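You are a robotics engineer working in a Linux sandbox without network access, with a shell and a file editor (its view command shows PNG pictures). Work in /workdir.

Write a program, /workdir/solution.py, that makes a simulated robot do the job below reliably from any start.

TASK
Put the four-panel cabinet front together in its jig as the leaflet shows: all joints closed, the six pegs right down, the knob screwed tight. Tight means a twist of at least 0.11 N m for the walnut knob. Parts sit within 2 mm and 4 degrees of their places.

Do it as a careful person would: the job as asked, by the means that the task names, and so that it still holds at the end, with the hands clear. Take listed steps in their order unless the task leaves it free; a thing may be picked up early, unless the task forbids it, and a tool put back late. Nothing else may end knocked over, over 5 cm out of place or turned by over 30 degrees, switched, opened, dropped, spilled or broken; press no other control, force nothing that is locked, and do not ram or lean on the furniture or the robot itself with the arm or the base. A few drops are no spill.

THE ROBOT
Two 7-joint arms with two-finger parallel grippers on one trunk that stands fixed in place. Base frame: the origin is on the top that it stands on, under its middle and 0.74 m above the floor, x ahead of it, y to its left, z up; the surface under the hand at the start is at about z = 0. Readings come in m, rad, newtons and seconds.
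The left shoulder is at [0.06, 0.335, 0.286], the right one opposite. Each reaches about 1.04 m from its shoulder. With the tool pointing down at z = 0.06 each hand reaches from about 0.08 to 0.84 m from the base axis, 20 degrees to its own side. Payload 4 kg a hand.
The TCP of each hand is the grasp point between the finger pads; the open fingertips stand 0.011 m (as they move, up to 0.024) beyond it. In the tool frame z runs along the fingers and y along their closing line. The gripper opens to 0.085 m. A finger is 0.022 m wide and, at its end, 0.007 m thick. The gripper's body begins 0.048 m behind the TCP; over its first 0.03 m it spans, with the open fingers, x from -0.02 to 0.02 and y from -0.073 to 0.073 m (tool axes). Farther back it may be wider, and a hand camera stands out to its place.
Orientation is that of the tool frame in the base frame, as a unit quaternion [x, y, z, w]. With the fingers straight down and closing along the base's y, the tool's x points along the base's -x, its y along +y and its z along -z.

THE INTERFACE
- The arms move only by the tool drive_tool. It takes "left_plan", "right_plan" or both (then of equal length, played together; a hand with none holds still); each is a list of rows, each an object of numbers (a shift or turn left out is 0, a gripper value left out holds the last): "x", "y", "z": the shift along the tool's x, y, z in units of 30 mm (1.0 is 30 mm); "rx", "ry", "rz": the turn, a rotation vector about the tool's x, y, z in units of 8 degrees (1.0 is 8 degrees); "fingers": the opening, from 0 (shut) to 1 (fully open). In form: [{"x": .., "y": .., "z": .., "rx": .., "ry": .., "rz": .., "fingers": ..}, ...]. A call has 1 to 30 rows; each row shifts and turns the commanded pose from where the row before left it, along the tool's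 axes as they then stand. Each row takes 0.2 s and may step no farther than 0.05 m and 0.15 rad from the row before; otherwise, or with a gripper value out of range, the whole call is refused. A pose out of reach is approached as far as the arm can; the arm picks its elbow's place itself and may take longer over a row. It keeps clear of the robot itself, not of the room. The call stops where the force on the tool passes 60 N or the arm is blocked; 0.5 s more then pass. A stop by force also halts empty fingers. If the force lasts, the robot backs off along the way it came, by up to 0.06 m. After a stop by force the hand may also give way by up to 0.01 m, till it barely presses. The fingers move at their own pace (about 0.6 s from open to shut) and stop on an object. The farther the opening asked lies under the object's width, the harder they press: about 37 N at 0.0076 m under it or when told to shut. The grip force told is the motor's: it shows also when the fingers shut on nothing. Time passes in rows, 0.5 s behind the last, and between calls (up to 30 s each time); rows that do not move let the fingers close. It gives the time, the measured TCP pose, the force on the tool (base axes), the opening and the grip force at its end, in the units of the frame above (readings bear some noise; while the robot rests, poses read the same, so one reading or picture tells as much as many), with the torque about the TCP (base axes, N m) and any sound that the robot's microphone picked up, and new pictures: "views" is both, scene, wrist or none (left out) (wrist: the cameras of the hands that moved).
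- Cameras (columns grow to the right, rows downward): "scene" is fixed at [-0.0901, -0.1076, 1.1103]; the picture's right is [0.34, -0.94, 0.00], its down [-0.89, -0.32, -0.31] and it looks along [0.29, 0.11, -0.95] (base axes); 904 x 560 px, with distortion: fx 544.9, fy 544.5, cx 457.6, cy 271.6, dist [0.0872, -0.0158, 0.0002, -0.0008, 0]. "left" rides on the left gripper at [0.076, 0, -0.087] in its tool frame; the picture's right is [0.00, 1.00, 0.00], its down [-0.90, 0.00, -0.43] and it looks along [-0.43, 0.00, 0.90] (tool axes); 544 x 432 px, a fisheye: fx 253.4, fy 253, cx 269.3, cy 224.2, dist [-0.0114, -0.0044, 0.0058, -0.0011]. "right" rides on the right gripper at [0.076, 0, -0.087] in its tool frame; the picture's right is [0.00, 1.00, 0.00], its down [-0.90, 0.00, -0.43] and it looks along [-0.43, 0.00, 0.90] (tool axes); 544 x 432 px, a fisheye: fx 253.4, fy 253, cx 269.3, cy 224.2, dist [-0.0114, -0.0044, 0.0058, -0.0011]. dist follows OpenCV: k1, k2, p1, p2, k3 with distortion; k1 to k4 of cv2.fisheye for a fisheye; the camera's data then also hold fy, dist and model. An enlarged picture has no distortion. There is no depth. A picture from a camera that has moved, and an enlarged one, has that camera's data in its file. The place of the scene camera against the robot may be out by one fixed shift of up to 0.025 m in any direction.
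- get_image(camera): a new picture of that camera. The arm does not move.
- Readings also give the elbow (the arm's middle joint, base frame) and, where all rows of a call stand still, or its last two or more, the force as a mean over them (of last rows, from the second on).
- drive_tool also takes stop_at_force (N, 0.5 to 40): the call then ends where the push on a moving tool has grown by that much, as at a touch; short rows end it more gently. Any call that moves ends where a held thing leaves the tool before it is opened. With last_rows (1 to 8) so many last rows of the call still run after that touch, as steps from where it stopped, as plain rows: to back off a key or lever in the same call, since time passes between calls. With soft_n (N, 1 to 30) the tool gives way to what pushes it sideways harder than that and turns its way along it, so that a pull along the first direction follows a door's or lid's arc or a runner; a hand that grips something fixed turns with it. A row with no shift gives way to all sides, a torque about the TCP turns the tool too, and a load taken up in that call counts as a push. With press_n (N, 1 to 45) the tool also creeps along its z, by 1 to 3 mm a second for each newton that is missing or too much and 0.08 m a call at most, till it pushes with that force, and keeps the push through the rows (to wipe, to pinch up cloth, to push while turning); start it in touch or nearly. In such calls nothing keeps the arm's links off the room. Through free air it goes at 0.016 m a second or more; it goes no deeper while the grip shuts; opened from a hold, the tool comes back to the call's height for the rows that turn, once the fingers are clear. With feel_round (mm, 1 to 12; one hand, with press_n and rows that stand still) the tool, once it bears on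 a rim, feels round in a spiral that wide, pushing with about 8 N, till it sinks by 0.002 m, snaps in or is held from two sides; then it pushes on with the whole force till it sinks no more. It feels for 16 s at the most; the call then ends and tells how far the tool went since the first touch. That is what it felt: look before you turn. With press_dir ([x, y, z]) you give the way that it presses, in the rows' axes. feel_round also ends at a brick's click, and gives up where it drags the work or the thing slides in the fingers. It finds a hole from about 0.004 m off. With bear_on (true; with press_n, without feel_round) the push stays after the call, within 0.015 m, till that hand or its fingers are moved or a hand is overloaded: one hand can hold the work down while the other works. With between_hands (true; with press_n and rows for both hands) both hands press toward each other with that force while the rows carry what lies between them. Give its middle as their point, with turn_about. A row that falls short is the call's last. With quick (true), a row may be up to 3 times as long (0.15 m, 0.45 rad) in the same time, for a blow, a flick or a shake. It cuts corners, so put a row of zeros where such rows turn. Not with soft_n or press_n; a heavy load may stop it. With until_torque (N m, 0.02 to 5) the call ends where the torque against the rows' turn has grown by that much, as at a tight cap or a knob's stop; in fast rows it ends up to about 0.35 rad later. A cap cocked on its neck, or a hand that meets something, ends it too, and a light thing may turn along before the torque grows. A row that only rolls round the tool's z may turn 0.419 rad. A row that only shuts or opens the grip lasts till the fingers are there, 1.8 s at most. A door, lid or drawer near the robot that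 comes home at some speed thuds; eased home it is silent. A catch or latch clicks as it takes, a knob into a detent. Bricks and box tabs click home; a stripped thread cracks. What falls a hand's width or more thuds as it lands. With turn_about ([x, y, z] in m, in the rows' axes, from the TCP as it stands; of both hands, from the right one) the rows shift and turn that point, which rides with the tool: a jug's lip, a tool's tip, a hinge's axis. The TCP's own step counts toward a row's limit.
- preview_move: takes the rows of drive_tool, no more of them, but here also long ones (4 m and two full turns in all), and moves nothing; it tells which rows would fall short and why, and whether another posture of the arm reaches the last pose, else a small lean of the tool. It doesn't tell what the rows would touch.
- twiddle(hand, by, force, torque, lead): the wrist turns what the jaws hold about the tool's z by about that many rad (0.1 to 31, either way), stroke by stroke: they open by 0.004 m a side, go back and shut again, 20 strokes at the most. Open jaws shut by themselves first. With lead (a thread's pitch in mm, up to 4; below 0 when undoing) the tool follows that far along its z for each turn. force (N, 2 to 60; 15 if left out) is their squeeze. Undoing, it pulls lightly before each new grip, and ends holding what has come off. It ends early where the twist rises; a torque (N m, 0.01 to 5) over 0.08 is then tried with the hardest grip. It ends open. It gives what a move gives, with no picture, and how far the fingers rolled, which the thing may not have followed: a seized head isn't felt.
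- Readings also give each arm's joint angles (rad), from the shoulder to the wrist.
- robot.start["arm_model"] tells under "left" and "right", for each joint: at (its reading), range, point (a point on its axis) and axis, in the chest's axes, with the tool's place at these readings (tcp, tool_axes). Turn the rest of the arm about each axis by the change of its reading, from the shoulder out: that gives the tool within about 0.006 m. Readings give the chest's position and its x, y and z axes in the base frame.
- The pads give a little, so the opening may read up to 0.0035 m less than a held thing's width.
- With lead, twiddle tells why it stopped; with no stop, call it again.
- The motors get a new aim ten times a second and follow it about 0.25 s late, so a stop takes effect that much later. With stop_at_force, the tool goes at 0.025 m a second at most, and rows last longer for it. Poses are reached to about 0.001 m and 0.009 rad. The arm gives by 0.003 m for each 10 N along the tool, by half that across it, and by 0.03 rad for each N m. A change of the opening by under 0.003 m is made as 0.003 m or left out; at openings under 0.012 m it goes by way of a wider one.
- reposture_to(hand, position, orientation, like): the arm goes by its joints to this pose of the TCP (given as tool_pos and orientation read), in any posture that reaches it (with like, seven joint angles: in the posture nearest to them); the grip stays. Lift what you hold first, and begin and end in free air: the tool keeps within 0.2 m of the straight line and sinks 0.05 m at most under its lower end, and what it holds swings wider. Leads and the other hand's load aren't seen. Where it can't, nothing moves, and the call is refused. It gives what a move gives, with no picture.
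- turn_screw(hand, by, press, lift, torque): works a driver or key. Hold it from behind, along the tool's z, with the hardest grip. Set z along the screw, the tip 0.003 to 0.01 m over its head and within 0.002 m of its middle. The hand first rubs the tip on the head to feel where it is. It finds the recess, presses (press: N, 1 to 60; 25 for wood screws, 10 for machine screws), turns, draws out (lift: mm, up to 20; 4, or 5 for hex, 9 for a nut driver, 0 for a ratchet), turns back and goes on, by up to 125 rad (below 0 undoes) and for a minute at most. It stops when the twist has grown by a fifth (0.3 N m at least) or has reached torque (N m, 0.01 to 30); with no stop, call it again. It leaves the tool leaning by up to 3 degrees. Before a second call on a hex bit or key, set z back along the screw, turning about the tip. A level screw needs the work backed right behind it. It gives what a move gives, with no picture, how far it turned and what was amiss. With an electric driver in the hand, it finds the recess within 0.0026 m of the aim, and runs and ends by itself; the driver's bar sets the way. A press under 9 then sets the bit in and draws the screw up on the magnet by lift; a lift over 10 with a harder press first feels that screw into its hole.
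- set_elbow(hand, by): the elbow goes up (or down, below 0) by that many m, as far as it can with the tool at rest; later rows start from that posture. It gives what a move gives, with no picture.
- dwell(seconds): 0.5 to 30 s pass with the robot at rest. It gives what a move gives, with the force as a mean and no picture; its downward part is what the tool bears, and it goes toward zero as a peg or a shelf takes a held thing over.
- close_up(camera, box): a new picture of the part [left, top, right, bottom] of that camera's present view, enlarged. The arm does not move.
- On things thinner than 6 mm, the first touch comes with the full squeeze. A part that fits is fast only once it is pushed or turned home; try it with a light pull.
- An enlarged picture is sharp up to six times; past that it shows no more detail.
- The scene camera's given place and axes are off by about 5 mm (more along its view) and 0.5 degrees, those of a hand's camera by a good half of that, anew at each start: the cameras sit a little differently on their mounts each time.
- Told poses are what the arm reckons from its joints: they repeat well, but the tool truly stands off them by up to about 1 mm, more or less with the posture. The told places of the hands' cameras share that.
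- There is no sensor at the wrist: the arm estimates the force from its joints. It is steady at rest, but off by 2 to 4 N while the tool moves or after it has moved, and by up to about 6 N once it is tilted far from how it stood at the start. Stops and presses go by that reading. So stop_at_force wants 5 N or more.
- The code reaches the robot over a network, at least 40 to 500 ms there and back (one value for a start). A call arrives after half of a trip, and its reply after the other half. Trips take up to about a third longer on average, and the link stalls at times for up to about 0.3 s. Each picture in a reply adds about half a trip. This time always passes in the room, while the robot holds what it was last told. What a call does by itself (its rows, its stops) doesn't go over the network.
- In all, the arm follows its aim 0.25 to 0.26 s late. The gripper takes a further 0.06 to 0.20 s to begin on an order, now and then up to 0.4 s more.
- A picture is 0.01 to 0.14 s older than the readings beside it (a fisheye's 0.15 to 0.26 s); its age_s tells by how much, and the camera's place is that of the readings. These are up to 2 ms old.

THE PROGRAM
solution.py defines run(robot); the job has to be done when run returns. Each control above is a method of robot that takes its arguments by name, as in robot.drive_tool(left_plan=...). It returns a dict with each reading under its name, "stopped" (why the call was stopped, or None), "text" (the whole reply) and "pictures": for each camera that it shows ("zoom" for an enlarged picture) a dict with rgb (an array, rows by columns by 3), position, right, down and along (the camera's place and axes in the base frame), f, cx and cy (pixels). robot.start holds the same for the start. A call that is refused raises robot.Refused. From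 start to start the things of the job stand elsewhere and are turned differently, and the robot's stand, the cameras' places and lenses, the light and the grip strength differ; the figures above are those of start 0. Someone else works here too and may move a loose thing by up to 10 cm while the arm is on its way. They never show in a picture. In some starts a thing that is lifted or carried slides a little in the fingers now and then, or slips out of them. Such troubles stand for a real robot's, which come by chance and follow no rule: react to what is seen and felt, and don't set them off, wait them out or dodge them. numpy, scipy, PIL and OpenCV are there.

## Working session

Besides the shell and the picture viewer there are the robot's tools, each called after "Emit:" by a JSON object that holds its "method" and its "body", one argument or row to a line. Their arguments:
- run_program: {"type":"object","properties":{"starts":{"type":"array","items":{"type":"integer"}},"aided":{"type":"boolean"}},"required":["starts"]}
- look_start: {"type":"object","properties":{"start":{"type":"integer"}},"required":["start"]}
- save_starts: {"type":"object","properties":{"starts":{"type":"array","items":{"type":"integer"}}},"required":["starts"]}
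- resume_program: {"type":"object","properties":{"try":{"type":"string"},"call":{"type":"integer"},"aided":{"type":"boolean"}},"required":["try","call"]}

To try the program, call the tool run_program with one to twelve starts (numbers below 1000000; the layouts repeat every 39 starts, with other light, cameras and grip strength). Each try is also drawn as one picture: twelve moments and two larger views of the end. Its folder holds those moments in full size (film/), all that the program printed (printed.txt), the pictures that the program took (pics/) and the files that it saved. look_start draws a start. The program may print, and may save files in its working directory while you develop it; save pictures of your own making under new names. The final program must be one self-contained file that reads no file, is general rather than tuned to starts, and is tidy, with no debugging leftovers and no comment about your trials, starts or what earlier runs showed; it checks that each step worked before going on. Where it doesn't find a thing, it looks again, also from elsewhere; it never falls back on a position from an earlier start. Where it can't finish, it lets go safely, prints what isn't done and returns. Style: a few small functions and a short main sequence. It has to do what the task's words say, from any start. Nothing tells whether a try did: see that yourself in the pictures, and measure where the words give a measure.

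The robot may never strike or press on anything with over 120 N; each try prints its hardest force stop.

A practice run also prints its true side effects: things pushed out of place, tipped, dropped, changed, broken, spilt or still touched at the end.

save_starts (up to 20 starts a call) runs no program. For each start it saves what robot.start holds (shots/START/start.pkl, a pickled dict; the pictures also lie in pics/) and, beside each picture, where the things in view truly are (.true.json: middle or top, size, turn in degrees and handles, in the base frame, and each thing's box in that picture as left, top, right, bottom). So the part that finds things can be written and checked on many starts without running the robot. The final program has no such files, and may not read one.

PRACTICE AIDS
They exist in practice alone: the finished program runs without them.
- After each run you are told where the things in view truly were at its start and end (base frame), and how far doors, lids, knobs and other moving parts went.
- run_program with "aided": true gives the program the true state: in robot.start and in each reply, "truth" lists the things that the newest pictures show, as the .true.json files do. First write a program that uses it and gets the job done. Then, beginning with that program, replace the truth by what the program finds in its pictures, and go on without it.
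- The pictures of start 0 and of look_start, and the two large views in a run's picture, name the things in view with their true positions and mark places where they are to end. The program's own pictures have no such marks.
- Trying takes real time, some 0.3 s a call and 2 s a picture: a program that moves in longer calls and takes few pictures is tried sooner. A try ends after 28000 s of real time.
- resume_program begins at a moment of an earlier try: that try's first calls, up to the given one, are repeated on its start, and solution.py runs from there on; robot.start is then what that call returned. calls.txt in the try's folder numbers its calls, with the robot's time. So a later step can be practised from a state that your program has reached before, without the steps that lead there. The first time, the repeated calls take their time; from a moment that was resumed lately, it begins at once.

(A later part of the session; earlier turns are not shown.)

```bash
cd /workdir; cat src/h_fasten.py src/z_main.py; cat dev_log.py; cat dev_x.py; ls; ls tmp | head -100
```

```text
# ---------------------------------------------------------------- the pegs and the knob

def upright(part, place):
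    """Frames that stand a round part at a place, turned any way; for a fallen peg, on either end."""
    ends = [pose(0, 0, 21, 0, tilt) @ pose(z=-4) for tilt in (90, -90)] if part.kind == 'fallen peg' else [pose()]
    return [pose(*place, yaw) @ end for yaw in range(0, 360, 30) for end in ends]


def on_stud(bench, part):
    return part.kind == 'knob' and norm((part.frame[:3, 3] - carry(bench.named('knob stile').frame, STUD))[:2]) < 6


def bring_over(bench, part, place, foot, find, tilts):
    """Fetches a round part and holds it over the hole or stud that find sees near the place; returns its hold and goal."""
    hold, goal = plan_fetch(bench, part, upright(part, (*place[:2], foot)), tilts)
    bring(bench, part, hold, goal)
    view = look(bench, hold.arm, around(place, 14))
    print('FOUND', find(view, place) - place)  # dev
    return hold, pose(*(find(view, place) - place)[:2]) @ goal


def lower_onto(hold, goal, force):
    """Lowers the held part towards the goal until it touches; returns how far above the goal it has stayed."""
    down = goal @ hold.grip
    go(hold.arm, pose(z=26) @ down)
    hold.arm.feel(pose(z=-1) @ down, force=force, step=1.5)
    print('LOWERED', hold.arm.measured[2, 3] - down[2, 3])  # dev
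    return hold.arm.measured[2, 3] - down[2, 3]


def press_down(bench, part, force):
    """Presses on a round part's top with shut fingers; returns how far that stands above where it should."""
    hold = plan_work(bench, part, touches(part, SHAPES[part.kind][0][2][1] + 18), [part.frame])
    arm, down = hold.arm, pose(z=-18) @ part.frame @ hold.grip
    hover(bench, part, hold, [part.frame])
    look(bench, arm, around(part.corners(), 25))  # dev
    come_down(part, hold)
    arm.feel(pose(z=-14) @ down, force=force, step=2)
    height = arm.measured[2, 3] - down[2, 3]
    print('TOP', part.kind, height)  # dev
    let_go(arm, 0)
    if height < -4:
        raise Lost(part, 'does not stand in its place')
    return height


def set_peg(bench, peg, hole):
    """Sets the peg into the hole, trying all round where it lands on the rim. False, and it is put back, if it sinks nowhere."""
    tilts = (45, -45) if peg.kind == 'fallen peg' else TILTS[:5]
    hold, goal = bring_over(bench, peg, hole, PEG_FOOT, find_hole, tilts)
    with carrying(bench, peg, hold):
        for offset in (0, 0), (3, 0), (-3, 0), (0, 3), (0, -3):
            if lower_onto(hold, pose(*offset) @ goal, 12) < 8:
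                break
        else:
            set_aside(bench, peg, hold)
            return False
    peg.kind, peg.name, peg.frame = 'peg', 'set peg', pose(*(goal @ pose(z=4))[:2, 3], PEG_FOOT)
    let_go(hold.arm, hold.opening)
    return True


def drive_peg(bench, hole):
    pegs = bench.loose('peg', 'fallen peg')
    peg = min(pegs, key=lambda peg: (not peg.name, not peg.doubts, norm(peg.frame[:3, 3] - hole)))
    if not (peg.name or set_peg(bench, peg, hole)) or press_down(bench, peg, 15) > 3:
        close_up_joints(bench, bench.named('knob stile'), SEATS[-1])
        raise Trouble('a peg did not go right down')
    peg.fitted = True


def screw_knob(bench):
    """Sets the knob on its stud, screws it on until the twist has risen well past tight, and feels that it is down."""
    knob, stud = bench.named('knob'), carry(bench.named('knob stile').frame, STUD)
    if on_stud(bench, knob):
        knob.frame = pose(*stud)
        hold = plan_work(bench, knob, grips(knob, TILTS[:1]), [knob.frame])
        hover(bench, knob, hold, [knob.frame])
        take(knob, hold)
    else:
        hold, goal = bring_over(bench, knob, stud, stud[2], lambda view, place: find_stud(view, place)[0], TILTS[:1])
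        with carrying(bench, knob, hold):
            lower_onto(hold, goal, 6)
        knob.frame = goal
    arm = hold.arm
    for _ in range(3):
        arm.order('twiddle', hand=arm.name, by=22, force=20, torque=.18, lead=1)
        arm.aim, stop = arm.measured, arm.reply['stopped'] or ''
        print('KNOB height', (arm.measured - knob.frame @ hold.grip)[2, 3], stop)  # dev
        look(bench, arm, around(stud, 25))  # dev
        if stop:
            break
    let_go(arm, hold.opening)
    if press_down(bench, knob, 12) > 3 or 'rose to the torque' not in stop:
        raise Trouble('the knob is not tight')
    knob.fitted = True


# ---------------------------------------------------------------- the job

def look_round(bench):
    """Finds all the parts, and how the hands' cameras sit."""
    views = []
    for arm in bench.arms[::-1]:
        views += survey(bench, arm)
        calibrate(bench, arm)
    for view in views:
        view.camera = view.tool @ view.arm.mount
    counts = {'stile': 2, 'rail': 3, 'muntin': 2, 'panel': 4, 'rack': 1, 'knob': 1}
    bench.parts = [Part(kind) for kind, count in counts.items() for _ in range(count)]
    if not find_parts(bench, views, bench.parts):
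        views += [view for arm in bench.arms for view in survey(bench, arm, 50)]
        if not find_parts(bench, views, bench.parts):
            raise Trouble('not all the parts are to be found')
    bench.parts += [Part('peg', bench.named('rack').frame) for _ in range(6)]
    find_pegs(bench)


def clear_hands(bench):
    """Lets go of whatever a hand still holds, lowering it first until it rests, and takes the hands up."""
    for arm in bench.arms:
        if 3 < arm.opening < 60 and arm.reply[arm.name + '_grasp_force'] > 5:
            arm.feel(pose(z=30 - arm.aim[2, 3]) @ arm.aim)
        if arm.opening < 80 or arm.aim[2, 3] < 85:
            let_go(arm, arm.opening + 10)


def persist(bench, step, *details):
    """Does a step; where it goes wrong, lets go, seeks what is lost and starts over."""
    lost = None
    for arm in bench.arms:
        arm.mishaps.clear()
    for tries_left in reversed(range(12)):
        try:
            if lost:
                recover(bench, lost)
            return step(bench, *details)
        except Trouble as trouble:
            clear_hands(bench)
            if not tries_left:
                raise
            print(f'{trouble}; trying again')
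            lost = trouble.part if isinstance(trouble, Lost) else None


def assemble(bench):
    for seat in SEATS:
        persist(bench, install, seat)
    for name in ('plain stile', 'knob stile'):
        for hole in carry(bench.named(name).frame, HOLES['stile']):
            persist(bench, drive_peg, hole)
    persist(bench, screw_knob)
    persist(bench, close_up_joints, bench.named('knob stile'), SEATS[-1])


def run(robot):
    bench = Bench(robot, [Arm(robot, name) for name in ('left', 'right')])
    try:
        views = [View(bench, arm, robot.start['pictures'][arm.name]) for arm in bench.arms]
        bench.jig = find_jig(bench, views)
        bench.leaflet = find_leaflet(bench, views)
        persist(bench, look_round)
        assemble(bench)
        print('The cabinet front is together.')
    except Trouble as trouble:
        left = [part.name or part.kind for part in bench.parts if not part.fitted and part.kind != 'rack']
        print(f'Not done, because {trouble}. Not fitted: {", ".join(left) or "nothing"}.')


# ================= DEV ONLY =================
import pickle, time, traceback, inspect, copy
np.set_printoptions(precision=2, suppress=True, linewidth=220)
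DEV = dict(calls=0, truth=None, views=0, clock=0)
class Proxy:
    def __init__(s, r): s.r = r; s.start = r.start; s.Refused = r.Refused; DEV['truth'] = r.start.get('truth')
    def __getattr__(s, n):
        f = getattr(s.r, n)
        def g(**k):
            DEV['calls'] += 1
            r = f(**k)
            if r.get('pictures'): DEV['truth'] = r.get('truth')
            DEV['clock'] = r.get('clock', DEV['clock'])
            if n in ('twiddle',) or 'feel_round' in k: print('   TEXT', DEV['clock'], ' | '.join(l for l in r['text'].split('\n') if not l.startswith(('left_', 'right_', 'chest', 'clock')))[:500])
            elif n == 'drive_tool' and ('short' in r.get('text', '') or 'reach' in r.get('text', '')): print('   SHORT', ' | '.join(l for l in r['text'].split('\n') if not l.startswith(('left_', 'right_', 'chest', 'clock')))[:400])
            elif 'sound' in r or 'heard' in r.get('text', ''): print('   SOUND', r.get('sound'), r['text'][:200].replace('\n', ' | '))
            return r
        return g
_view_init, _drive, _reposture, _measure, _persist, _run = View.__init__, Arm.drive, Arm.reposture, measure, persist, run
def _vi(self, bench, arm, picture):
    _view_init(self, bench, arm, picture)
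    self.tag = '/'.join(f.function for f in inspect.stack()[1:8] if f.function[0] not in '<_')
    self.n = DEV['views']; DEV['views'] += 1; self.truth = DEV['truth']
    rec = dict(arm=arm.name, tint=arm.tint, armjig=arm.jig, picture=picture, tool=self.tool, camera=self.camera, opening=self.opening, blockers=self.blockers, tag=self.tag, truth=self.truth, leaflet=bench.leaflet,
               clock=DEV['clock'], jig=None if bench.jig is None else bench.jig.frame.copy(), parts=[(p.kind[:], p.name, None if p.frame is None else p.frame.copy(), p.fitted) for p in bench.parts])
    with open('views.pkl', 'ab') as f: pickle.dump(rec, f)
    print(f'  VIEW {self.n} call {DEV["calls"]} {self.tag}')
View.__init__ = _vi
def _dr(self, poses, *opening, **k):
    lim = self.limits; self.limits = lim + [-1, 1]
    pred = self.follow(self.joints, poses); self.limits = lim
    ok = _drive(self, poses, *opening, **k)
    sh, tu = between(poses[-1], self.measured)
    who = [f.function for f in inspect.stack()[1:5] if f.function != "_dr2"]
    print(f"  {DEV['calls']:4d} {self.reply['clock']:6.1f} {self.name[0]} {who[0][:9]:9s} {who[1][:9]:9s} n{len(poses):2d} to {poses[-1][:3, 3].round(1)} err {poses[-1][:3, :3] @ sh} {(poses[-1][:3, :3] @ tu * 1000).round()} dq {np.abs(pred[-1] - self.joints).max() if pred else -1:.2f} w {self.opening:.1f} F {self.force.round(1)} {(self.reply['stopped'] or '')[:60]}")
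    return ok
Arm.drive = _dr
_sf = Arm.set_fingers
def _sfl(self, opening):
    _sf(self, opening)
    sh, tu = between(self.aim, self.measured)
    print(f"  {DEV['calls']:4d} {self.reply['clock']:6.1f} {self.name[0]} fingers {opening:.1f} err {self.aim[:3, :3] @ sh} w {self.opening:.1f} F {self.force.round(1)} {(self.reply['stopped'] or '')[:60]}")
Arm.set_fingers = _sfl
def _rp(self, joints, *a):
    q0 = self.joints
    ok = _reposture(self, joints, *a)
    print(f"  {DEV['calls']:4d} {self.reply['clock']:6.1f} {self.name[0]} REPOSTURE {q0} -> {joints} got {self.joints} {self.reply['stopped'] or ''}")
    return ok
Arm.reposture = _rp
def true_of(view, part):
    things = view.truth['things'] if isinstance(view.truth, dict) else view.truth or []
    c = [t for t in things if part.kind.split()[-1] in t['name'].split()[-1] or part.kind == 'muntin' and 'muntin' in t['name']]
    return min(c, key=lambda t: norm(np.multiply(t['centre'][:2], 1000) - part.frame[:2, 3])) if c else None
def measure(bench, view, part, *a, **k):
    b = part.frame
    r = _measure(bench, view, part, *a, **k)
    t = true_of(view, part)
    e = '' if t is None else f"| {t['name']} off {part.frame[:2, 3] - np.multiply(t['centre'][:2], 1000)} {wrapped(yaw_of(part.frame) - t['yaw'] - 90 * (part.kind == 'rail')):.1f} z {t['foot_top_z']} tilt {t['tilt']}"
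    j = inv(bench.jig.frame) @ part.frame
    print(f'  MEASURE v{view.n} {part.kind} {part.name} {r} moved {part.frame[:2, 3] - b[:2, 3]} {wrapped(yaw_of(part.frame) - yaw_of(b)):.1f} jig {j[:2, 3]} {yaw_of(j):.1f} {e}')
    return r
_soh = short_of_home
def short_of_home(bench, arm, part, seat):
    r = _soh(bench, arm, part, seat)
    import types
    t = true_of(types.SimpleNamespace(truth=DEV['truth']), part)
    if t: print('   TRUE', t['name'], t['centre'], t['yaw'], 'x-home', round(t['centre'][0] * 1000 - 311.7 - seat.home, 1))
    return r
def dump(bench, name):
    st = dict(arms=[{k: v for k, v in a.__dict__.items() if k not in ('robot', 'reply')} for a in bench.arms], jig=bench.jig.frame, leaflet=bench.leaflet,
              parts=[dict(p.__dict__, seat=None, kind=p.kind[:]) for p in bench.parts], calls=DEV['calls'], lens={a.name: {k: (v if k != 'rgb' else v.shape) for k, v in bench.robot.start['pictures'][a.name].items()} for a in bench.arms})
    pickle.dump(st, open(f'state_{DEV["calls"]}.pkl', 'wb'))
def persist(bench, step, *place):
    print(f'STEP {step.__name__} call {DEV["calls"]} clock {DEV["clock"]}', *[f'{p.name} {p.y}' for p in place if isinstance(p, Seat)])
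    dump(bench, step.__name__)
    return _persist(bench, step, *place)
def run(robot):
    try:
        _run(Proxy(robot))
    except Exception:
        print(traceback.format_exc())
    print('END clock', DEV['clock'], 'calls', DEV['calls'], 'cpu', time.process_time())
    print(' ' * 2500)

# ---- drops on purpose in the course of the job
RNG = np.random.default_rng(int(time.time() * 7) % 100000)
ODDS = {'peg': .08, 'knob': .4, 'stile': .12, 'rail': .13, 'muntin': .3, 'panel': .15}
_bring, _drive2 = bring, Arm.drive
def bring(bench, part, hold, goal):
    DEV['drop'] = RNG.random() < ODDS.get(part.kind, 0) and not part.doubts
    if DEV['drop']: ODDS[part.kind] /= 4
    DEV['kind'] = part.kind
    try: _bring(bench, part, hold, goal)
    finally: DEV['drop'] = False
def _dr2(self, poses, *opening, **k):
    if DEV.get('drop') and self.load and inspect.stack()[1].function == 'move' and len(poses) > 2:
        DEV['drop'] = False
        n = RNG.integers(min(len(poses) - 1, 24))
        way = poses[:n + 1]
        if DEV['kind'] not in ROUND:
            rolled = straight(way[-1], pose(z=15) @ way[-1] @ rigid((0, 0, 0), (RNG.choice([-1, 1]) * RNG.uniform(.3, .75), 0, 0)))
            if self.follow(self.joints, way + rolled) and way[-1][0, 3] > 230: way = way + rolled
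        _drive2(self, way)
        self.set_fingers(85)
        _drive2(self, straight(self.aim, pose(z=15) @ poses[n]))
        print('DROPPED ON PURPOSE', DEV['kind'], self.measured[:3, 3])
        self.reply['stopped'] = 'left the tool'
        return False
    return _drive2(self, poses, *opening, **k)
Arm.drive = _dr2
__pycache__
dev_log.py
dev_x.py
mk.sh
pics
runs
shots
solution.py
src
start0
tmp
a.jpg
a.txt
b.jpg
b.txt
ba.py
ba2.py
cal.pkl
cal0.pkl
cal1.pkl
dev_x_015.py
dev_x_019.py
drops.py
e1.py
e2.py
e3.py
e4.py
e5.py
e6.py
e7.py
e8.py
iktest.py
jigs.pkl
lay.png
lg.sh
m.png
m0.jpg
m1.jpg
m1.txt
m2.jpg
m2.txt
m3.jpg
m4.jpg
mock.py
mont.py
o.jpg
o.png
o0.txt
o1
o1.py
o1.txt
o2
o2.py
o2.txt
o3.py
o3.txt
src_012
src_013
src_014
src_015
src_016
src_019
sub.py
t1.py
t10.py
t11.py
t12.py
t13.py
t14.py
t15.py
t16.py
t17.py
t18.py
t19.py
t2.py
t20.py
t21.py
t22.py
t23.py
t24.py
t25.py
t26.py
t27.py
t28.py
t29.py
t3.py
t30.py
t31.py
t32.py
t33.py
t34.py
t35.py
t36.py
t37.py
t38.py
t4.py
t40.py
t41.py
t42.py
t5.py
t6.py
t7.py
t8.py
t9.py
tr.sh
truth.py
vw.py
```

```bash
cd /workdir; cat tmp/tr.sh tmp/lg.sh; ls runs | tail -14; grep -n "STEP\|trying\|Not done\|Trace" runs/020_start206/printed.txt | tail -30
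```

```text
#!/bin/bash
# tr.sh run : troubles per start
for d in $(ls -d /workdir/runs/$1_start* | sort -V); do echo "== $(basename $d) $(grep '^END' $d/printed.txt | cut -c5-30)"; awk '/^STEP/{s=$0} /trying again|^DROPPED|^Not done|^The cab|[Ee]rror|^SET RIGHT/{if(s!=p&&$0!~/^The cab/)print " [" substr(s,6) "]"; p=s; sub(/; trying again/,""); print "    " substr($0,1,110)}' $d/printed.txt | uniq -c | sed -E 's/^ *1 //;s/^ *([0-9]+) /x\1/'; done
#!/bin/bash
# lg.sh run_start fromcall tocall [width]
awk -v a=$2 -v b=$3 '/^ +[0-9]+ +[0-9.]+ [lr] /{c=$1} c>=a&&c<=b&&NF' /workdir/runs/$1/printed.txt | sed -E 's/ +/ /g; s/\[ /[/g; s/ \]/]/g; s/ dq [-0-9.]+//; s/stopped in row ([0-9]+) \([a-z]+ hand\): the/STOP\1/; s/(VIEW [0-9]+) call [0-9]+ look\/([a-z_]+).*/\1 \2/' | cut -c1-${4:-170}
019_start93
019_start97
020_start201
020_start206
020_start211
020_start216
020_start221
020_start226
020_start231
020_start236
020_start241
020_start246
020_start251
020_start256
176:STEP install call 134 clock 251.9 end rail -114
200:STEP install call 152 clock 285.5 panel 57
233:STEP install call 179 clock 342.3 panel -57
264:STEP install call 204 clock 393.8 muntin 57
296:STEP install call 229 clock 436.8 muntin -57
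328:STEP install call 254 clock 487.7 panel 57
359:STEP install call 278 clock 539.3 panel -57
391:STEP install call 303 clock 585.3 knob stile 0
423:STEP drive_peg call 328 clock 636.0
445:STEP drive_peg call 345 clock 666.1
457:the peg slipped out of the fingers; trying again
496:STEP drive_peg call 379 clock 727.5
518:STEP drive_peg call 396 clock 760.5
542:STEP drive_peg call 415 clock 804.5
565:STEP drive_peg call 433 clock 839.7
587:STEP screw_knob call 450 clock 871.4
611:the knob slipped out of the fingers; trying again
709:STEP close_up_joints call 547 clock 1230.9 knob stile 0
714:the knob stile or something else was in the way of the fingers; trying again
727:no hand can get at the stile; trying again
728:no hand can get at the stile; trying again
729:no hand can get at the stile; trying again
730:no hand can get at the stile; trying again
731:no hand can get at the stile; trying again
732:no hand can get at the stile; trying again
733:no hand can get at the stile; trying again
734:no hand can get at the stile; trying again
735:no hand can get at the stile; trying again
736:no hand can get at the stile; trying again
737:Not done, because no hand can get at the stile. Not fitted: nothing.
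```

```bash
cd /workdir; cat tmp/t9.py tmp/mock.py; cat tmp/t40.py; cat tmp/sub.py
```

```text
import sys;sys.path.insert(0,'tmp');from mock import *
load(globals());exec(open('src/z_main.py').read())
import os,traceback
VERB=0
J=pickle.load(open('tmp/jigs.pkl','rb'))
measure=lambda *a,**k:True
look=lambda *a,**k:1
find_hole=lambda v,p,*a:p
find_stud=lambda v,p:(p,1)
short_of_home=lambda b,a,p,s:setattr(p,'frame',s.frame(b.jig.frame,s.home)) or 0
def progress(b,p,f=progress): return f(b,p) if f(b,p)>-999 else (p.seat.home if p.seat and p.kind=='rail' and abs((inv(b.jig.frame)@p.frame)[:2,3]-(51,p.seat.y)).max()<2 else -np.inf)
def take(part,hold):
    come_down(part,hold);hold.arm.set_fingers(width_of(part))
_print=print
def print(*a,**k):
    if not isinstance(a[0],str) or a[0] not in('PUSH','LANE','SLID','FOUND','PEG height','TOP','KNOB height','LOWERED','BAND'): _print(*a,**k)
_pd=plan_detour;ND=[]
def plan_detour(b,p,*a):
    ND.append(p.kind);return _pd(b,p,*a)
_press=press_down
def press_down(b,p,f):
    try: _press(b,p,f)
    except Lost: pass
    return 0
def tw(s,**k): s.clock+=190;return dict(s.reply(),stopped='rose to the torque')
Mock.twiddle=tw
def persist(b,step,*a):
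    try: return step(b,*a)
    except Lost as e:
        if 'drawn' not in str(e): raise
        print('  nudged to',e.part.frame[:2,3]);return step(b,*a)
def setup(s):
    robot=Mock(s,globals());bench=Bench(robot,[Arm(robot,n) for n in('left','right')])
    bench.jig=Part('jig',J[s]);bench.leaflet=J[s,'L']
    for a in bench.arms:a.jig=J[s]
    if os.path.exists(f'tmp/lay/{s}.pkl'):
        st=pickle.load(open(f'tmp/lay/{s}.pkl','rb'));bench.parts=[Part(**p) for p in st['parts']];bench.leaflet=st['leaflet'];return robot,bench
    T=true_parts(s,globals())
    for p in T: p.name={'double-grooved rail':'middle rail'}.get(p.name,p.name) if p.kind in('stile','rail') else ''
    for p in T:
        if p.kind=='stile': p.frame=p.frame@pose(yaw=180)
    P=np.array([p.frame[:3,3] for p in T if p.kind=='peg']);u=np.linalg.svd(P-P.mean(0))[2][0];u*=np.sign(u[1]);t=P@u;a=P[np.argmax(t)]
    rack=Part('rack',pose(*(a-87.5*u)[:2],0,np.degrees(np.arctan2(u[1],u[0]))))
    bench.parts=[p for p in T if p.kind!='peg']+[rack]+[Part('peg',rack.frame@pose(x,0,8)) for x in np.arange(-87.5,88,35)]
    k=Part('knob',pose());bench.parts.append(k);k.frame=next(f for f in free_spots(bench,k) if f[1,3]<J[s][1,3]-350 and f[0,3]>330)
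    return robot,bench
if __name__=='__main__':
  for s in map(int,sys.argv[1:]) if sys.argv[1:] else range(39):
    t=time.time();robot,bench=setup(s);ND.clear()
    try:
        park(bench,bench.arms[0]);park(bench,bench.arms[1])
        for p in bench.parts:
            if p.kind=='stile': f=p.frame;look=lambda *a,**k:View.__new__(View);View.colours=lambda s,p:np.zeros((3,1));stile_marks(bench,p);p.frame=f
        assemble(bench)
    except Trouble as e: print('   FAIL',e,[f.name for f in traceback.extract_tb(e.__traceback__)],sum(p.fitted for p in bench.parts))
    print(s,J[s][:2,3].round(),'clock',round(robot.clock),'calls',robot.calls,'rep',robot.rep,round(robot.reptime),'detours',ND,'cpu',round(time.time()-t,1),flush=True)
"""kinematic mock robot"""
import pickle,sys,glob,time
import numpy as np
class Mock:
    class Refused(Exception): pass
    def __init__(s,start,G):
        s.G=G;s.start=pickle.load(open(f'/workdir/shots/{start}/start.pkl','rb'));s.clock=0;s.rep=0;s.reptime=0;s.calls=0;s.pics=0
        s.arms={n:G['Arm'](s,n) for n in('left','right')}
        for a in s.arms.values(): a.limits=a.limits+a.MARGINS[:,None]*[-1,1]
    def reply(s):
        r=dict(stopped=None,text='',clock=s.clock,pictures={});s.calls+=1
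        for n,a in s.arms.items():
            r[n+'_joint angles']=list(a.joints);r[n+'_width']=a.opening/1000;r[n+'_force']=[0,0,0];r[n+'_tool_pos']=a.aim[:3,3]/1000
            r[n+'_orientation']=s.G['Rotation'].from_matrix(a.aim[:3,:3]).as_quat()
        return r
    def drive_tool(s,**k):
        for n,a in s.arms.items():
            rows=k.get(n+'_plan',[]);assert len(rows)<=30
            for r in rows:
                sh=np.array([r.get(c,0) for c in'xyz'])*30;tu=np.radians([r.get('r'+c,0)*8 for c in'xyz'])
                assert np.linalg.norm(sh)<=50 and np.linalg.norm(tu)<=.15,(sh,tu)
                a.aim=a.aim@s.G['rigid'](sh,tu);q=a.solve(a.joints,a.aim);assert q is not None,(n,a.joints);a.joints=q
                s.clock+=max(.2,np.linalg.norm(sh)/25*('stop_at_force' in k))
                if 'fingers' in r: a.opening=85*r['fingers']
        s.clock+=.8
        return s.reply()
    def reposture_to(s,hand,position,orientation,like):
        a=s.arms[hand];dt=np.abs(a.joints-like).max()/.25+1;s.clock+=dt;s.rep+=1;s.reptime+=dt
        if s.G.get('VERB'): print('   reposture',hand,a.joints.round(2),np.round(like,2))
        a.joints=np.array(like);a.aim=s.G['pose'](*np.multiply(position,1000));a.aim[:3,:3]=s.G['Rotation'].from_quat(orientation).as_matrix()
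        return s.reply()
    def get_image(s,camera): s.pics+=1;s.clock+=.4;return dict(pictures={camera:s.start['pictures'][camera]})
    def close_up(s,camera,box): s.pics+=1;s.clock+=.4;return dict(pictures={'zoom':s.start['pictures'][camera]})
def load(G):
    for f in sorted(glob.glob('/workdir/src/[a-y]_*.py')): exec(compile(open(f).read(),f,'exec'),G)
    np.set_printoptions(precision=2,suppress=True,linewidth=170)
def read_views(run,G):
    import types
    out=[];f=open(f'/workdir/runs/{run}/views.pkl','rb')
    while True:
        try: r=pickle.load(f)
        except EOFError: break
        v=G['View'].__new__(G['View']);v.__dict__.update(r);v.arm=types.SimpleNamespace(name=r['arm']);v.n=len(out);out.append(v)
    return out
def rgb_at(v,P):
    import cv2
    return cv2.remap(v.picture['rgb'],v.pixels(P).astype(np.float32),None,cv2.INTER_LINEAR)[...,::-1].copy()
def true_parts(s,G):
    from truth import truth
    pose=G['pose'];out=[]
    for t in truth(s%39):
        n=t['name'];k=[k for k in('stile','rail','muntin','panel','peg') if k in n][0]
        out.append(G['Part'](k,pose(t['centre'][0]*1000,t['centre'][1]*1000,8*(k=='peg'),t['yaw']+90*(k=='rail')),n))
    return out
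def bench_of(v,G):
    b=G['Bench'](None,[],G['Part']('jig',v.jig),v.leaflet,[G['Part'](k,f,n,fit) for k,n,f,fit in v.parts]);v.arm.tint=v.tint;v.arm.jig=v.armjig
    return b
def things(v): return v.truth['things'] if isinstance(v.truth,dict) else v.truth or []
def centred(v,b,kind,G):
    """the part of this kind nearest to the picture's middle"""
    c=[p for p in b.parts if p.kind==kind];h,w=v.picture['rgb'].shape[:2]
    return min(c,key=lambda p:np.linalg.norm(v.pixels(p.frame[:3,3])-[w/2,h/2]))
import sys;sys.path.insert(0,'tmp');from mock import *
load(globals())
def B(v):
    b=Bench(None,[],Part('jig',v.jig),v.leaflet,[Part(k,f,n,fitted=fit) for k,n,f,fit in v.parts]);v.arm.tint=v.tint;v.arm.jig=v.armjig;return b
V=read_views('019_start93',globals())
b=B(V[61])
print([t for t in things(V[61]) if 'muntin' in t['name']])
ims=[]
for vs in ([61],[67],[73],list(range(61,74))):
    maps=material_maps(b,[V[i] for i in vs]);L=maps['pine'];p=b.loose('muntin')[0]
    for o in b.parts:
        if o is not p and MATERIAL.get(o.kind)=='pine': L[covered(o,5)]=-.5 if o.fitted else -1
    s,f=best_match(L,'muntin');print(vs,s,f[:2,3],yaw_of(f))
    ims.append(cv2.resize(L[70:180,190:330][::-1,::-1]*127+128,None,fx=3,fy=3,interpolation=0))
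cv2.imwrite('tmp/a.jpg',np.hstack(ims))
def sub(p,*pairs):
    s=open(p).read()
    for a,b in pairs:
        assert a in s,(p,a)
        s=s.replace(a,b)
    open(p,'w').write(s)
def cut(p,a,b,new):
    s=open(p).read();i=s.index(a);j=s.index(b,i) if b else len(s)
    open(p,'w').write(s[:i]+new+s[j:])
```

```bash
cd /workdir; tmp/lg.sh 020_start206 540 600 200 | head -50; echo; grep -n "STEP close_up" runs/020_start216/printed.txt; awk '/STEP close_up/{p=1} p' runs/020_start216/printed.txt | head -30 | cut -c1-220; cat runs/020_start206/calls.txt | sed -n '545,556p' | cut -c1-200; ls runs/020_start206
```

```text
 540 1213.5 r let_go screw_kno n 4 to [278.6 159.1 172.] err [0.07 0. 0.3] [-2. -1. -2.] w 85.3 F [1.1 -1.2 -0.6] 
 541 1217.3 r move park n15 to [380. -320. 400.] err [0.4 -0.3 -0.2] [8. 1. 7.] w 85.3 F [0.6 -0.5 1.9] 
 542 1221.4 l move travel n16 to [282. 158.4 203.1] err [-0.63 -0.83 0.17] [-3. 5. -0.] w 85.3 F [0.6 1.2 1.2] 
 VIEW 107 press_down
 544 1223.4 l come_down press_dow n 2 to [282. 158.4 129.1] err [-0.13 0.07 0.77] [-1. 2. 4.] w 0.0 F [1.3 1.3 1.1] 
 545 1225.4 l feel come_down n 6 to [282. 158.4 103.1] err [0.07 0.17 -0.23] [-1. 2. 4.] w 0.0 F [1.7 -0.3 1.1] 
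 546 1228.9 l feel press_dow n17 to [282. 158.4 71.1] err [0.07 -0.23 12.97] [-4. 1. 4.] w 0.0 F [0.3 0.5 1.3] STOP14 force on the tool changed
TOP knob -1.026522524054144
 547 1230.9 l let_go press_dow n 4 to [282.2 158.5 184.1] err [-0.88 -0.39 0.6] [9. -5. 0.] w 84.8 F [1.2 0.2 -0.2] 
STEP close_up_joints call 547 clock 1230.9 knob stile 0
 548 1233.3 l move travel n 8 to [248.6 101.9 139.1] err [0.03 -0.58 -0.23] [6. -3. -5.] w 84.8 F [0.8 0.6 0.8] 
 549 1235.0 l come_down push_home n 2 to [248.6 101.9 65.1] err [2.13 -2.58 8.57] [-10. -7. -2.] w 19.2 F [4.2 1.6 24.4] 
 550 1236.3 l feel clear_han n 9 to [250.7 99.3 30.] err [-1.6 -0.4 49.6] [1. -1. 0.] w 0.0 F [1.1 1.7 3.9] STOP2 force on the tool changed 
 551 1239.6 l let_go clear_han n 4 to [248.5 99.5 179.6] err [-0.57 0.27 -0.89] [1. 4. -0.] w 85.3 F [1.6 0.6 -1.] 
the knob stile or something else was in the way of the fingers; trying again
 552 1241.4 l move travel n 5 to [238.8 167.8 265.] err [-0.87 0.05 -0.1] [-7. -5. 4.] w 85.3 F [0.7 0. -1.1] 
 VIEW 108 look_at
 554 1244.8 l move travel n 4 to [177. 140.1 185.] err [-0.31 0.7 -1.] [4. -1. -5.] w 85.3 F [2.9 -0.4 1.2] 
 VIEW 109 look_at
 MEASURE v109 stile True moved [1.3 0.9] -0.1 jig [-66.87 1.02] 90.0 | knob stile off [-0.7 0.9] -0.1 z [0.012, 0.04] tilt 0
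FACE [1.01 0.59 1.05]
solution.py:1365: RuntimeWarning: invalid value encountered in matmul
 return jig @ pose(x, self.y + aside, BOARD, self.yaw + turn)
solution.py:960: RuntimeWarning: invalid value encountered in matmul
 tools = [frame @ hold.grip for frame in frames]
solution.py:955: RuntimeWarning: invalid value encountered in matmul
 return [pose(z=26) @ tool @ pose(z=-74), pose(z=26) @ tool, tool]
no hand can get at the stile; trying again
no hand can get at the stile; trying again
no hand can get at the stile; trying again
no hand can get at the stile; trying again
no hand can get at the stile; trying again
no hand can get at the stile; trying again
no hand can get at the stile; trying again
no hand can get at the stile; trying again
no hand can get at the stile; trying again
no hand can get at the stile; trying again
Not done, because no hand can get at the stile. Not fitted: nothing.
END clock 1244.8 calls 555 cpu 41.513455916

639:STEP close_up_joints call 501 clock 1184.1 knob stile 0
STEP close_up_joints call 501 clock 1184.1 knob stile 0
   502 1185.7 r move      travel    n 4 to [247.7   2.4 139.1] err [ 0.41 -0.35 -0.22] [ 7. -1.  0.] dq 0.01 w 84.7 F [ 1.9 -0.4  0.4] 
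   503 1187.4 r come_down push_home n 2 to [248.8   2.2  65.1] err [-0.2   0.52 -0.02] [-0.  0.  0.] dq 0.00 w 8.1 F [1.3 0.3 0.9] 
   504 1188.7 r feel      come_down n 6 to [248.8   2.2  39.1] err [ 0.3   0.62 25.78] [ 0. -0.  0.] dq 0.08 w 8.1 F [1.7 0.5 0.3] stopped in row 3 (right hand): the force on the tool changed
   505 1189.9 r feel      clear_han n 7 to [249.1   2.8  30. ] err [-0.2  0.2 34.7] [0. 0. 0.] dq 0.10 w 8.1 F [1.7 0.3 0.2] stopped in row 3 (right hand): the force on the tool changed
   506 1192.1 r let_go    clear_han n 4 to [248.9   3.  164.7] err [-0.2 -0.3  0.2] [ 3.  0. -1.] dq 0.01 w 85.1 F [ 1.5 -0.2 -0.3] 
the knob stile or something else was in the way of the fingers; trying again
   507 1193.7 r move      travel    n 4 to [239.  -63.8 265. ] err [-0.5   0.02 -0.19] [ 4. -2. -3.] dq 0.01 w 85.1 F [ 2.2  1.2 -0.1] 
  VIEW 95 call 508 look/look_at/relocate/recover/persist/persist/assemble
   509 1196.9 r move      travel    n 4 to [177.  -32.1 185. ] err [-0.21 -0.2  -0.09] [-5.  3. -4.] dq 0.22 w 85.1 F [2.  0.2 0.4] 
  VIEW 96 call 510 look/look_at/look_down_on/recover/persist/persist/assemble
  MEASURE v96 stile  True moved [-0.08 -2.  ] -0.2 jig [-67.66   1.65] 87.8 | knob stile off [-0.08  0.  ] -0.2 z [0.012, 0.04] tilt 0
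FACE [0.84 0.64 1.  ]
solution.py:1365: RuntimeWarning: invalid value encountered in matmul
  return jig @ pose(x, self.y + aside, BOARD, self.yaw + turn)
solution.py:960: RuntimeWarning: invalid value encountered in matmul
  tools = [frame @ hold.grip for frame in frames]
solution.py:955: RuntimeWarning: invalid value encountered in matmul
  return [pose(z=26) @ tool @ pose(z=-74), pose(z=26) @ tool, tool]
no hand can get at the stile; trying again
no hand can get at the stile; trying again
no hand can get at the stile; trying again
no hand can get at the stile; trying again
no hand can get at the stile; trying again
no hand can get at the stile; trying again
no hand can get at the stile; trying again
no hand can get at the stile; trying again
no hand can get at the stile; trying again
no hand can get at the stile; trying again
Not done, because no hand can get at the stile. Not fitted: nothing.
545 1225.4 s drive_tool
546 1228.9 s drive_tool
547 1230.9 s drive_tool
548 1233.3 s drive_tool
549 1235.0 s drive_tool
550 1236.3 s drive_tool
551 1239.6 s drive_tool
552 1241.4 s drive_tool
553 1241.7 s get_image
554 1244.8 s drive_tool
555 1245.1 s close_up
calls.txt
film
film.png
pics
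printed.txt
solution.py
state_0.pkl
state_104.pkl
state_134.pkl
state_152.pkl
state_179.pkl
state_204.pkl
state_229.pkl
state_254.pkl
state_278.pkl
state_303.pkl
state_328.pkl
state_345.pkl
state_379.pkl
state_396.pkl
state_415.pkl
state_433.pkl
state_450.pkl
state_49.pkl
state_547.pkl
state_86.pkl
views.pkl
```

```bash
cd /workdir; grep -n "STEP\|trying" runs/020_start236/printed.txt | head -20; tmp/lg.sh 020_start236 95 150 170 | head -90
```

```text
3:STEP look_round call 0 clock 0
57:STEP install call 48 clock 87.9 plain stile 0
108:STEP install call 86 clock 176.7 middle rail 0
120:the middle rail slipped out of the fingers; trying again
150:STEP install call 118 clock 226.4 end rail 114
175:STEP install call 137 clock 260.1 end rail -114
184:the end rail was not between the fingers; trying again
208:the left arm has no clear way; trying again
220:the left arm has no clear way; trying again
232:the left arm has no clear way; trying again
244:the left arm has no clear way; trying again
256:the left arm has no clear way; trying again
268:the left arm has no clear way; trying again
280:the left arm has no clear way; trying again
292:the left arm has no clear way; trying again
304:the left arm has no clear way; trying again
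316:the left arm has no clear way; trying again
 95 193.8 r move travel n 6 to [350.3 -55.8 155.6] err [0.22 0.91 0.54] [-1. -2. -5.] w 85.1 F [0. -1. -0.7] 
DROPPED ON PURPOSE rail [350.5 -54.9 156.1]
the middle rail slipped out of the fingers; trying again
 96 195.5 r move travel n 5 to [284.5 -93. 253.] err [-0.61 -0.5 0.5] [-1. 2. 5.] w 85.1 F [0.2 0.6 -0.2] 
 VIEW 33 look_at
 98 197.8 r move travel n 2 to [282. -86.1 185.] err [-0.21 0.1 0.4] [-2. 6. 2.] w 85.1 F [1.4 1.1 -0.4] 
 VIEW 34 look_at
 MEASURE v34 rail True moved [4.88 -0.98] -0.3 jig [40.75 49.95] -0.2 | double-grooved rail off [0.88 0.02] 0.7 z [0.009, 0.048] tilt 8
 100 199.7 r move travel n 4 to [372.9 -49.1 139.2] err [0.52 -0.12 0.] [-2. 6. 1.] w 85.1 F [1.4 1.9 -0.1] 
 VIEW 35 check_place
 MEASURE v35 rail middle rail True moved [1.6 -0.52] 0.2 jig [42.35 49.43] -0.1 | double-grooved rail off [2.47 -0.5] 0.9 z [0.009, 0.048] tilt 8
 102 201.6 r come_down take n 2 to [374.5 -49.5 65.2] err [0.33 0.04 0.1] [-0. -6. -0.] w 42.0 F [-0.3 1.5 -0.6] 
 103 203.5 r feel come_down n 6 to [374.5 -49.5 39.2] err [0.33 -0.26 0.5] [-0. -6. -0.] w 42.0 F [0.8 -0.8 -0.4] 
 104 204.6 r fingers 0.0 err [0.43 -0.26 0.5] w 31.8 F [0.8 -0.9 -0.3] 
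 105 206.4 r go bring n 5 to [374.5 -49.5 139.2] err [0.53 0.14 0.5] [-0. -6. -0.] w 31.8 F [-0.5 0.5 -1.3] 
 106 207.4 r move travel n 2 to [344.1 -98.9 139.2] err [0.01 -0.37 0.2] [4. -0. -1.] w 31.8 F [1.3 -1.5 -0.9] 
 107 208.9 r go set_down n 4 to [344.1 -98.9 61.2] err [-0.39 -0.37 -0.2] [2. 2. -1.] w 31.8 F [1. 0.8 -1.6] 
 108 210.6 r feel set_down n 5 to [344.1 -98.9 39.2] err [0.11 0.33 0.4] [2. 2. -1.] w 31.8 F [0.6 1.4 -1.4] 
 109 212.9 r let_go set_down n 4 to [344.1 -98.9 139.2] err [-0.39 0.23 0.5] [2. -4. -1.] w 85.1 F [0.2 2.2 -2.] 
 110 213.8 r move travel n 1 to [324.1 -98.9 139.2] err [0.31 0.01 0.1] [-4. -2. 1.] w 85.1 F [1.1 0.9 0.] 
 VIEW 36 check_place
 MEASURE v36 rail middle rail True moved [-2. 0.6] -0.2 jig [10. 0.6] -0.2 | double-grooved rail off [0.09 -0.32] -0.3 z [0.012, 0.032] tilt 0
 112 215.9 r come_down take n 2 to [322.1 -98.3 65.2] err [-0.09 -0.08 -0.4] [-0. -2. 5.] w 41.6 F [0.7 -1.5 -1.] 
 113 217.8 r feel come_down n 6 to [322.1 -98.3 39.2] err [-0.39 0.32 0.] [-2. 2. -3.] w 41.6 F [0.1 -0.4 0.2] 
 114 219.6 r fingers 0.0 err [-0.29 0.32 0.4] w 31.5 F [0. -0.3 0.8] 
 115 220.7 r feel slide_in n 2 to [326.6 -97.8 39.2] err [-0.06 0.12 0.6] [-2. 0. 2.] w 31.5 F [1.1 0.2 0.4] 
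 116 224.2 r feel feel n13 to [362.6 -97.8 39.2] err [-9.36 0.32 0.5] [-2. 6. 2.] w 31.5 F [-1.1 1.3 0.1] STOP13 force on the tool change
 117 226.4 r let_go slide_in n 4 to [353.6 -97.4 139.7] err [-0.34 -0.35 -0.1] [2. -6. 0.] w 85.1 F [1. -0.2 -2.] 
SLID middle rail [41.47 0.27 12.5]
 VIEW 37 short_of_home
REAR middle rail 48.0 0.57 14
 TRUE double-grooved rail [0.353, -0.098, 0.022] -90.0 x-home 0.3
STEP install call 118 clock 226.4 end rail 114
 119 229.9 r move park n12 to [380. -518.9 400.] err [-2.4 -1.3 -0.9] [0. -3. -4.] w 85.1 F [0.2 0.2 0.6] 
 120 233.4 l move travel n14 to [485. 326.6 135.2] err [0.29 -0.72 -0.6] [-1. 3. 1.] w 85.1 F [-0.5 1.8 1.2] 
 VIEW 38 check_place
 MEASURE v38 rail end rail True moved [0.26 -1.11] -0.2 jig [172.88 424.53] 118.3 | end rail off [0.27 -0.5] -179.7 z [0.0, 0.02] tilt 0
 122 235.0 l come_down take n 2 to [485.3 325.5 61.2] err [0.73 -0.3 -0.4] [2. -1. 4.] w 42.0 F [-0.5 1.2 -0.2] 
 123 236.9 l feel come_down n 6 to [485.3 325.5 35.2] err [0.13 -0.2 0.2] [-0. 0. -5.] w 42.0 F [-2. 0.1 0.4] 
 124 238.7 l fingers 0.0 err [0.23 -0.2 0.5] w 31.8 F [-1.9 0.1 0.9] 
 125 240.5 l go bring n 5 to [485.3 325.5 135.2] err [0.13 -0.3 0.4] [-1. -2. -2.] w 31.8 F [-3. 1.7 -0.1] 
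 126 243.0 l move travel n 9 to [324.2 10.1 147.2] err [-0.47 0.11 0.8] [-2. 0. -1.] w 31.8 F [0.1 1.2 0.4] 
 127 244.5 l go set_down n 4 to [324.2 10.1 69.2] err [0.83 1.01 0.1] [-2. 0. -3.] w 31.8 F [-2.3 1.2 0.] 
 128 246.1 l feel set_down n 5 to [324.2 10.1 47.2] err [0.13 -0.09 0.6] [-2. 0. 5.] w 31.8 F [-0.9 1.3 0.1] 
 129 247.9 l let_go set_down n 4 to [324.2 10.1 147.2] err [-0.27 -0.29 0.6] [4. -0. 7.] w 85.1 F [1.1 1.6 -0.5] 
 VIEW 39 check_place
 MEASURE v39 rail end rail True moved [-0.7 -0.49] 0.4 jig [11.3 108.51] -179.6 | end rail off [0.47 -0.4] -179.6 z [0.012, 0.032] tilt 0
 131 249.5 l come_down take n 2 to [323.5 9.6 73.2] err [-0.07 0.7 -0.7] [4. 2. -0.] w 42.3 F [-1.8 1.2 -0.3] 
 132 251.3 l feel come_down n 6 to [323.5 9.6 47.2] err [-0.17 -0.4 0.3] [4. 0. -0.] w 42.0 F [0.4 0.2 0.1] 
 133 252.9 l fingers 0.0 err [-0.17 -0.8 0.5] w 31.8 F [-0.1 1.3 -0.6] 
 134 254.2 l feel slide_in n 3 to [327.2 15.1 47.2] err [-0.67 -0.69 0.5] [-8. -2. -3.] w 31.8 F [-2.4 0. -0.6] 
 135 257.9 l feel feel n13 to [363.2 15.1 47.2] err [-8.87 -0.26 0.4] [-6. 6. -3.] w 31.8 F [-2.5 1.5 0.6] STOP13 force on the tool changed
 136 260.1 l let_go slide_in n 4 to [354.7 15.2 147.6] err [-0.84 -0.54 0.1] [-0. -10. 0.] w 84.7 F [-0.6 0.8 -1.2] 
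SLID end rail [41.92 113.52 12.4]
 VIEW 40 short_of_home
REAR end rail 62.5 1.02 14
 TRUE end rail [0.353, 0.015, 0.022] -90.0 x-home 0.3
STEP install call 137 clock 260.1 end rail -114
 138 265.1 l move park n15 to [380. 560. 400.] err [-2.4 -1.9 0.9] [1. 0. -0.] w 84.7 F [-1.3 0.7 -0.2] 
 140 273.5 r move travel n35 to [251.6 321.6 135.2] err [0.91 0.15 -1.4] [-0. -3. -1.] w 85.1 F [0.6 1.5 0.6] 
 VIEW 41 check_place
 MEASURE v41 rail end rail True moved [0. -0.92] 0.0 jig [-60.78 419.49] -102.2 | end rail off [0.6 -0.37] 179.7 z [0.0, 0.02] tilt 0
 142 275.0 r come_down take n 2 to [251.6 320.6 61.2] err [-1.2 -0.03 -0.9] [-3. 3. -1.] w 41.6 F [-0.6 0.3 0.9] 
 143 276.9 r feel come_down n 6 to [251.6 320.6 35.2] err [0.2 -0.23 0.5] [-3. 3. -1.] w 41.6 F [-0.4 1.2 1.1] 
 144 278.6 r fingers 0.0 err [0.2 -0.03 0.9] w 0.0 F [-0.6 1.5 0.7] 
 145 280.8 r let_go clear_han n 4 to [251.6 320.6 135.2] err [1.5 -0.73 1.] [3. 5. -1.] w 85.1 F [0.2 0.5 -0.2] 
the end rail was not between the fingers; trying again
 147 289.9 r move park n35 to [380. -518.9 400.] err [0.1 1.9 1.9] [-2. -4. 3.] w 85.1 F [0.5 -0.1 0.5] 
 148 292.6 l move travel n10 to [175.4 320.6 253.] err [1.2 -0.03 -0.7] [2. -10. 0.] w 84.7 F [-0.8 1.8 -0.2] 
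 VIEW 42 look_at
 150 300.0 l move travel n25 to [257.5 383.1 173.] err [-0.01 0.38 0.5] [1. 2. 2.] w 84.7 F [-0.8 1. -0.4] 
 VIEW 43 look_at
 MEASURE v43 rail True moved [-0.72 2.47] 1.4 jig [-136.13 464.28] 77.5 | end rail off [1.28 0.47] 0.4 z [0.0, 0.02] tilt 0
```

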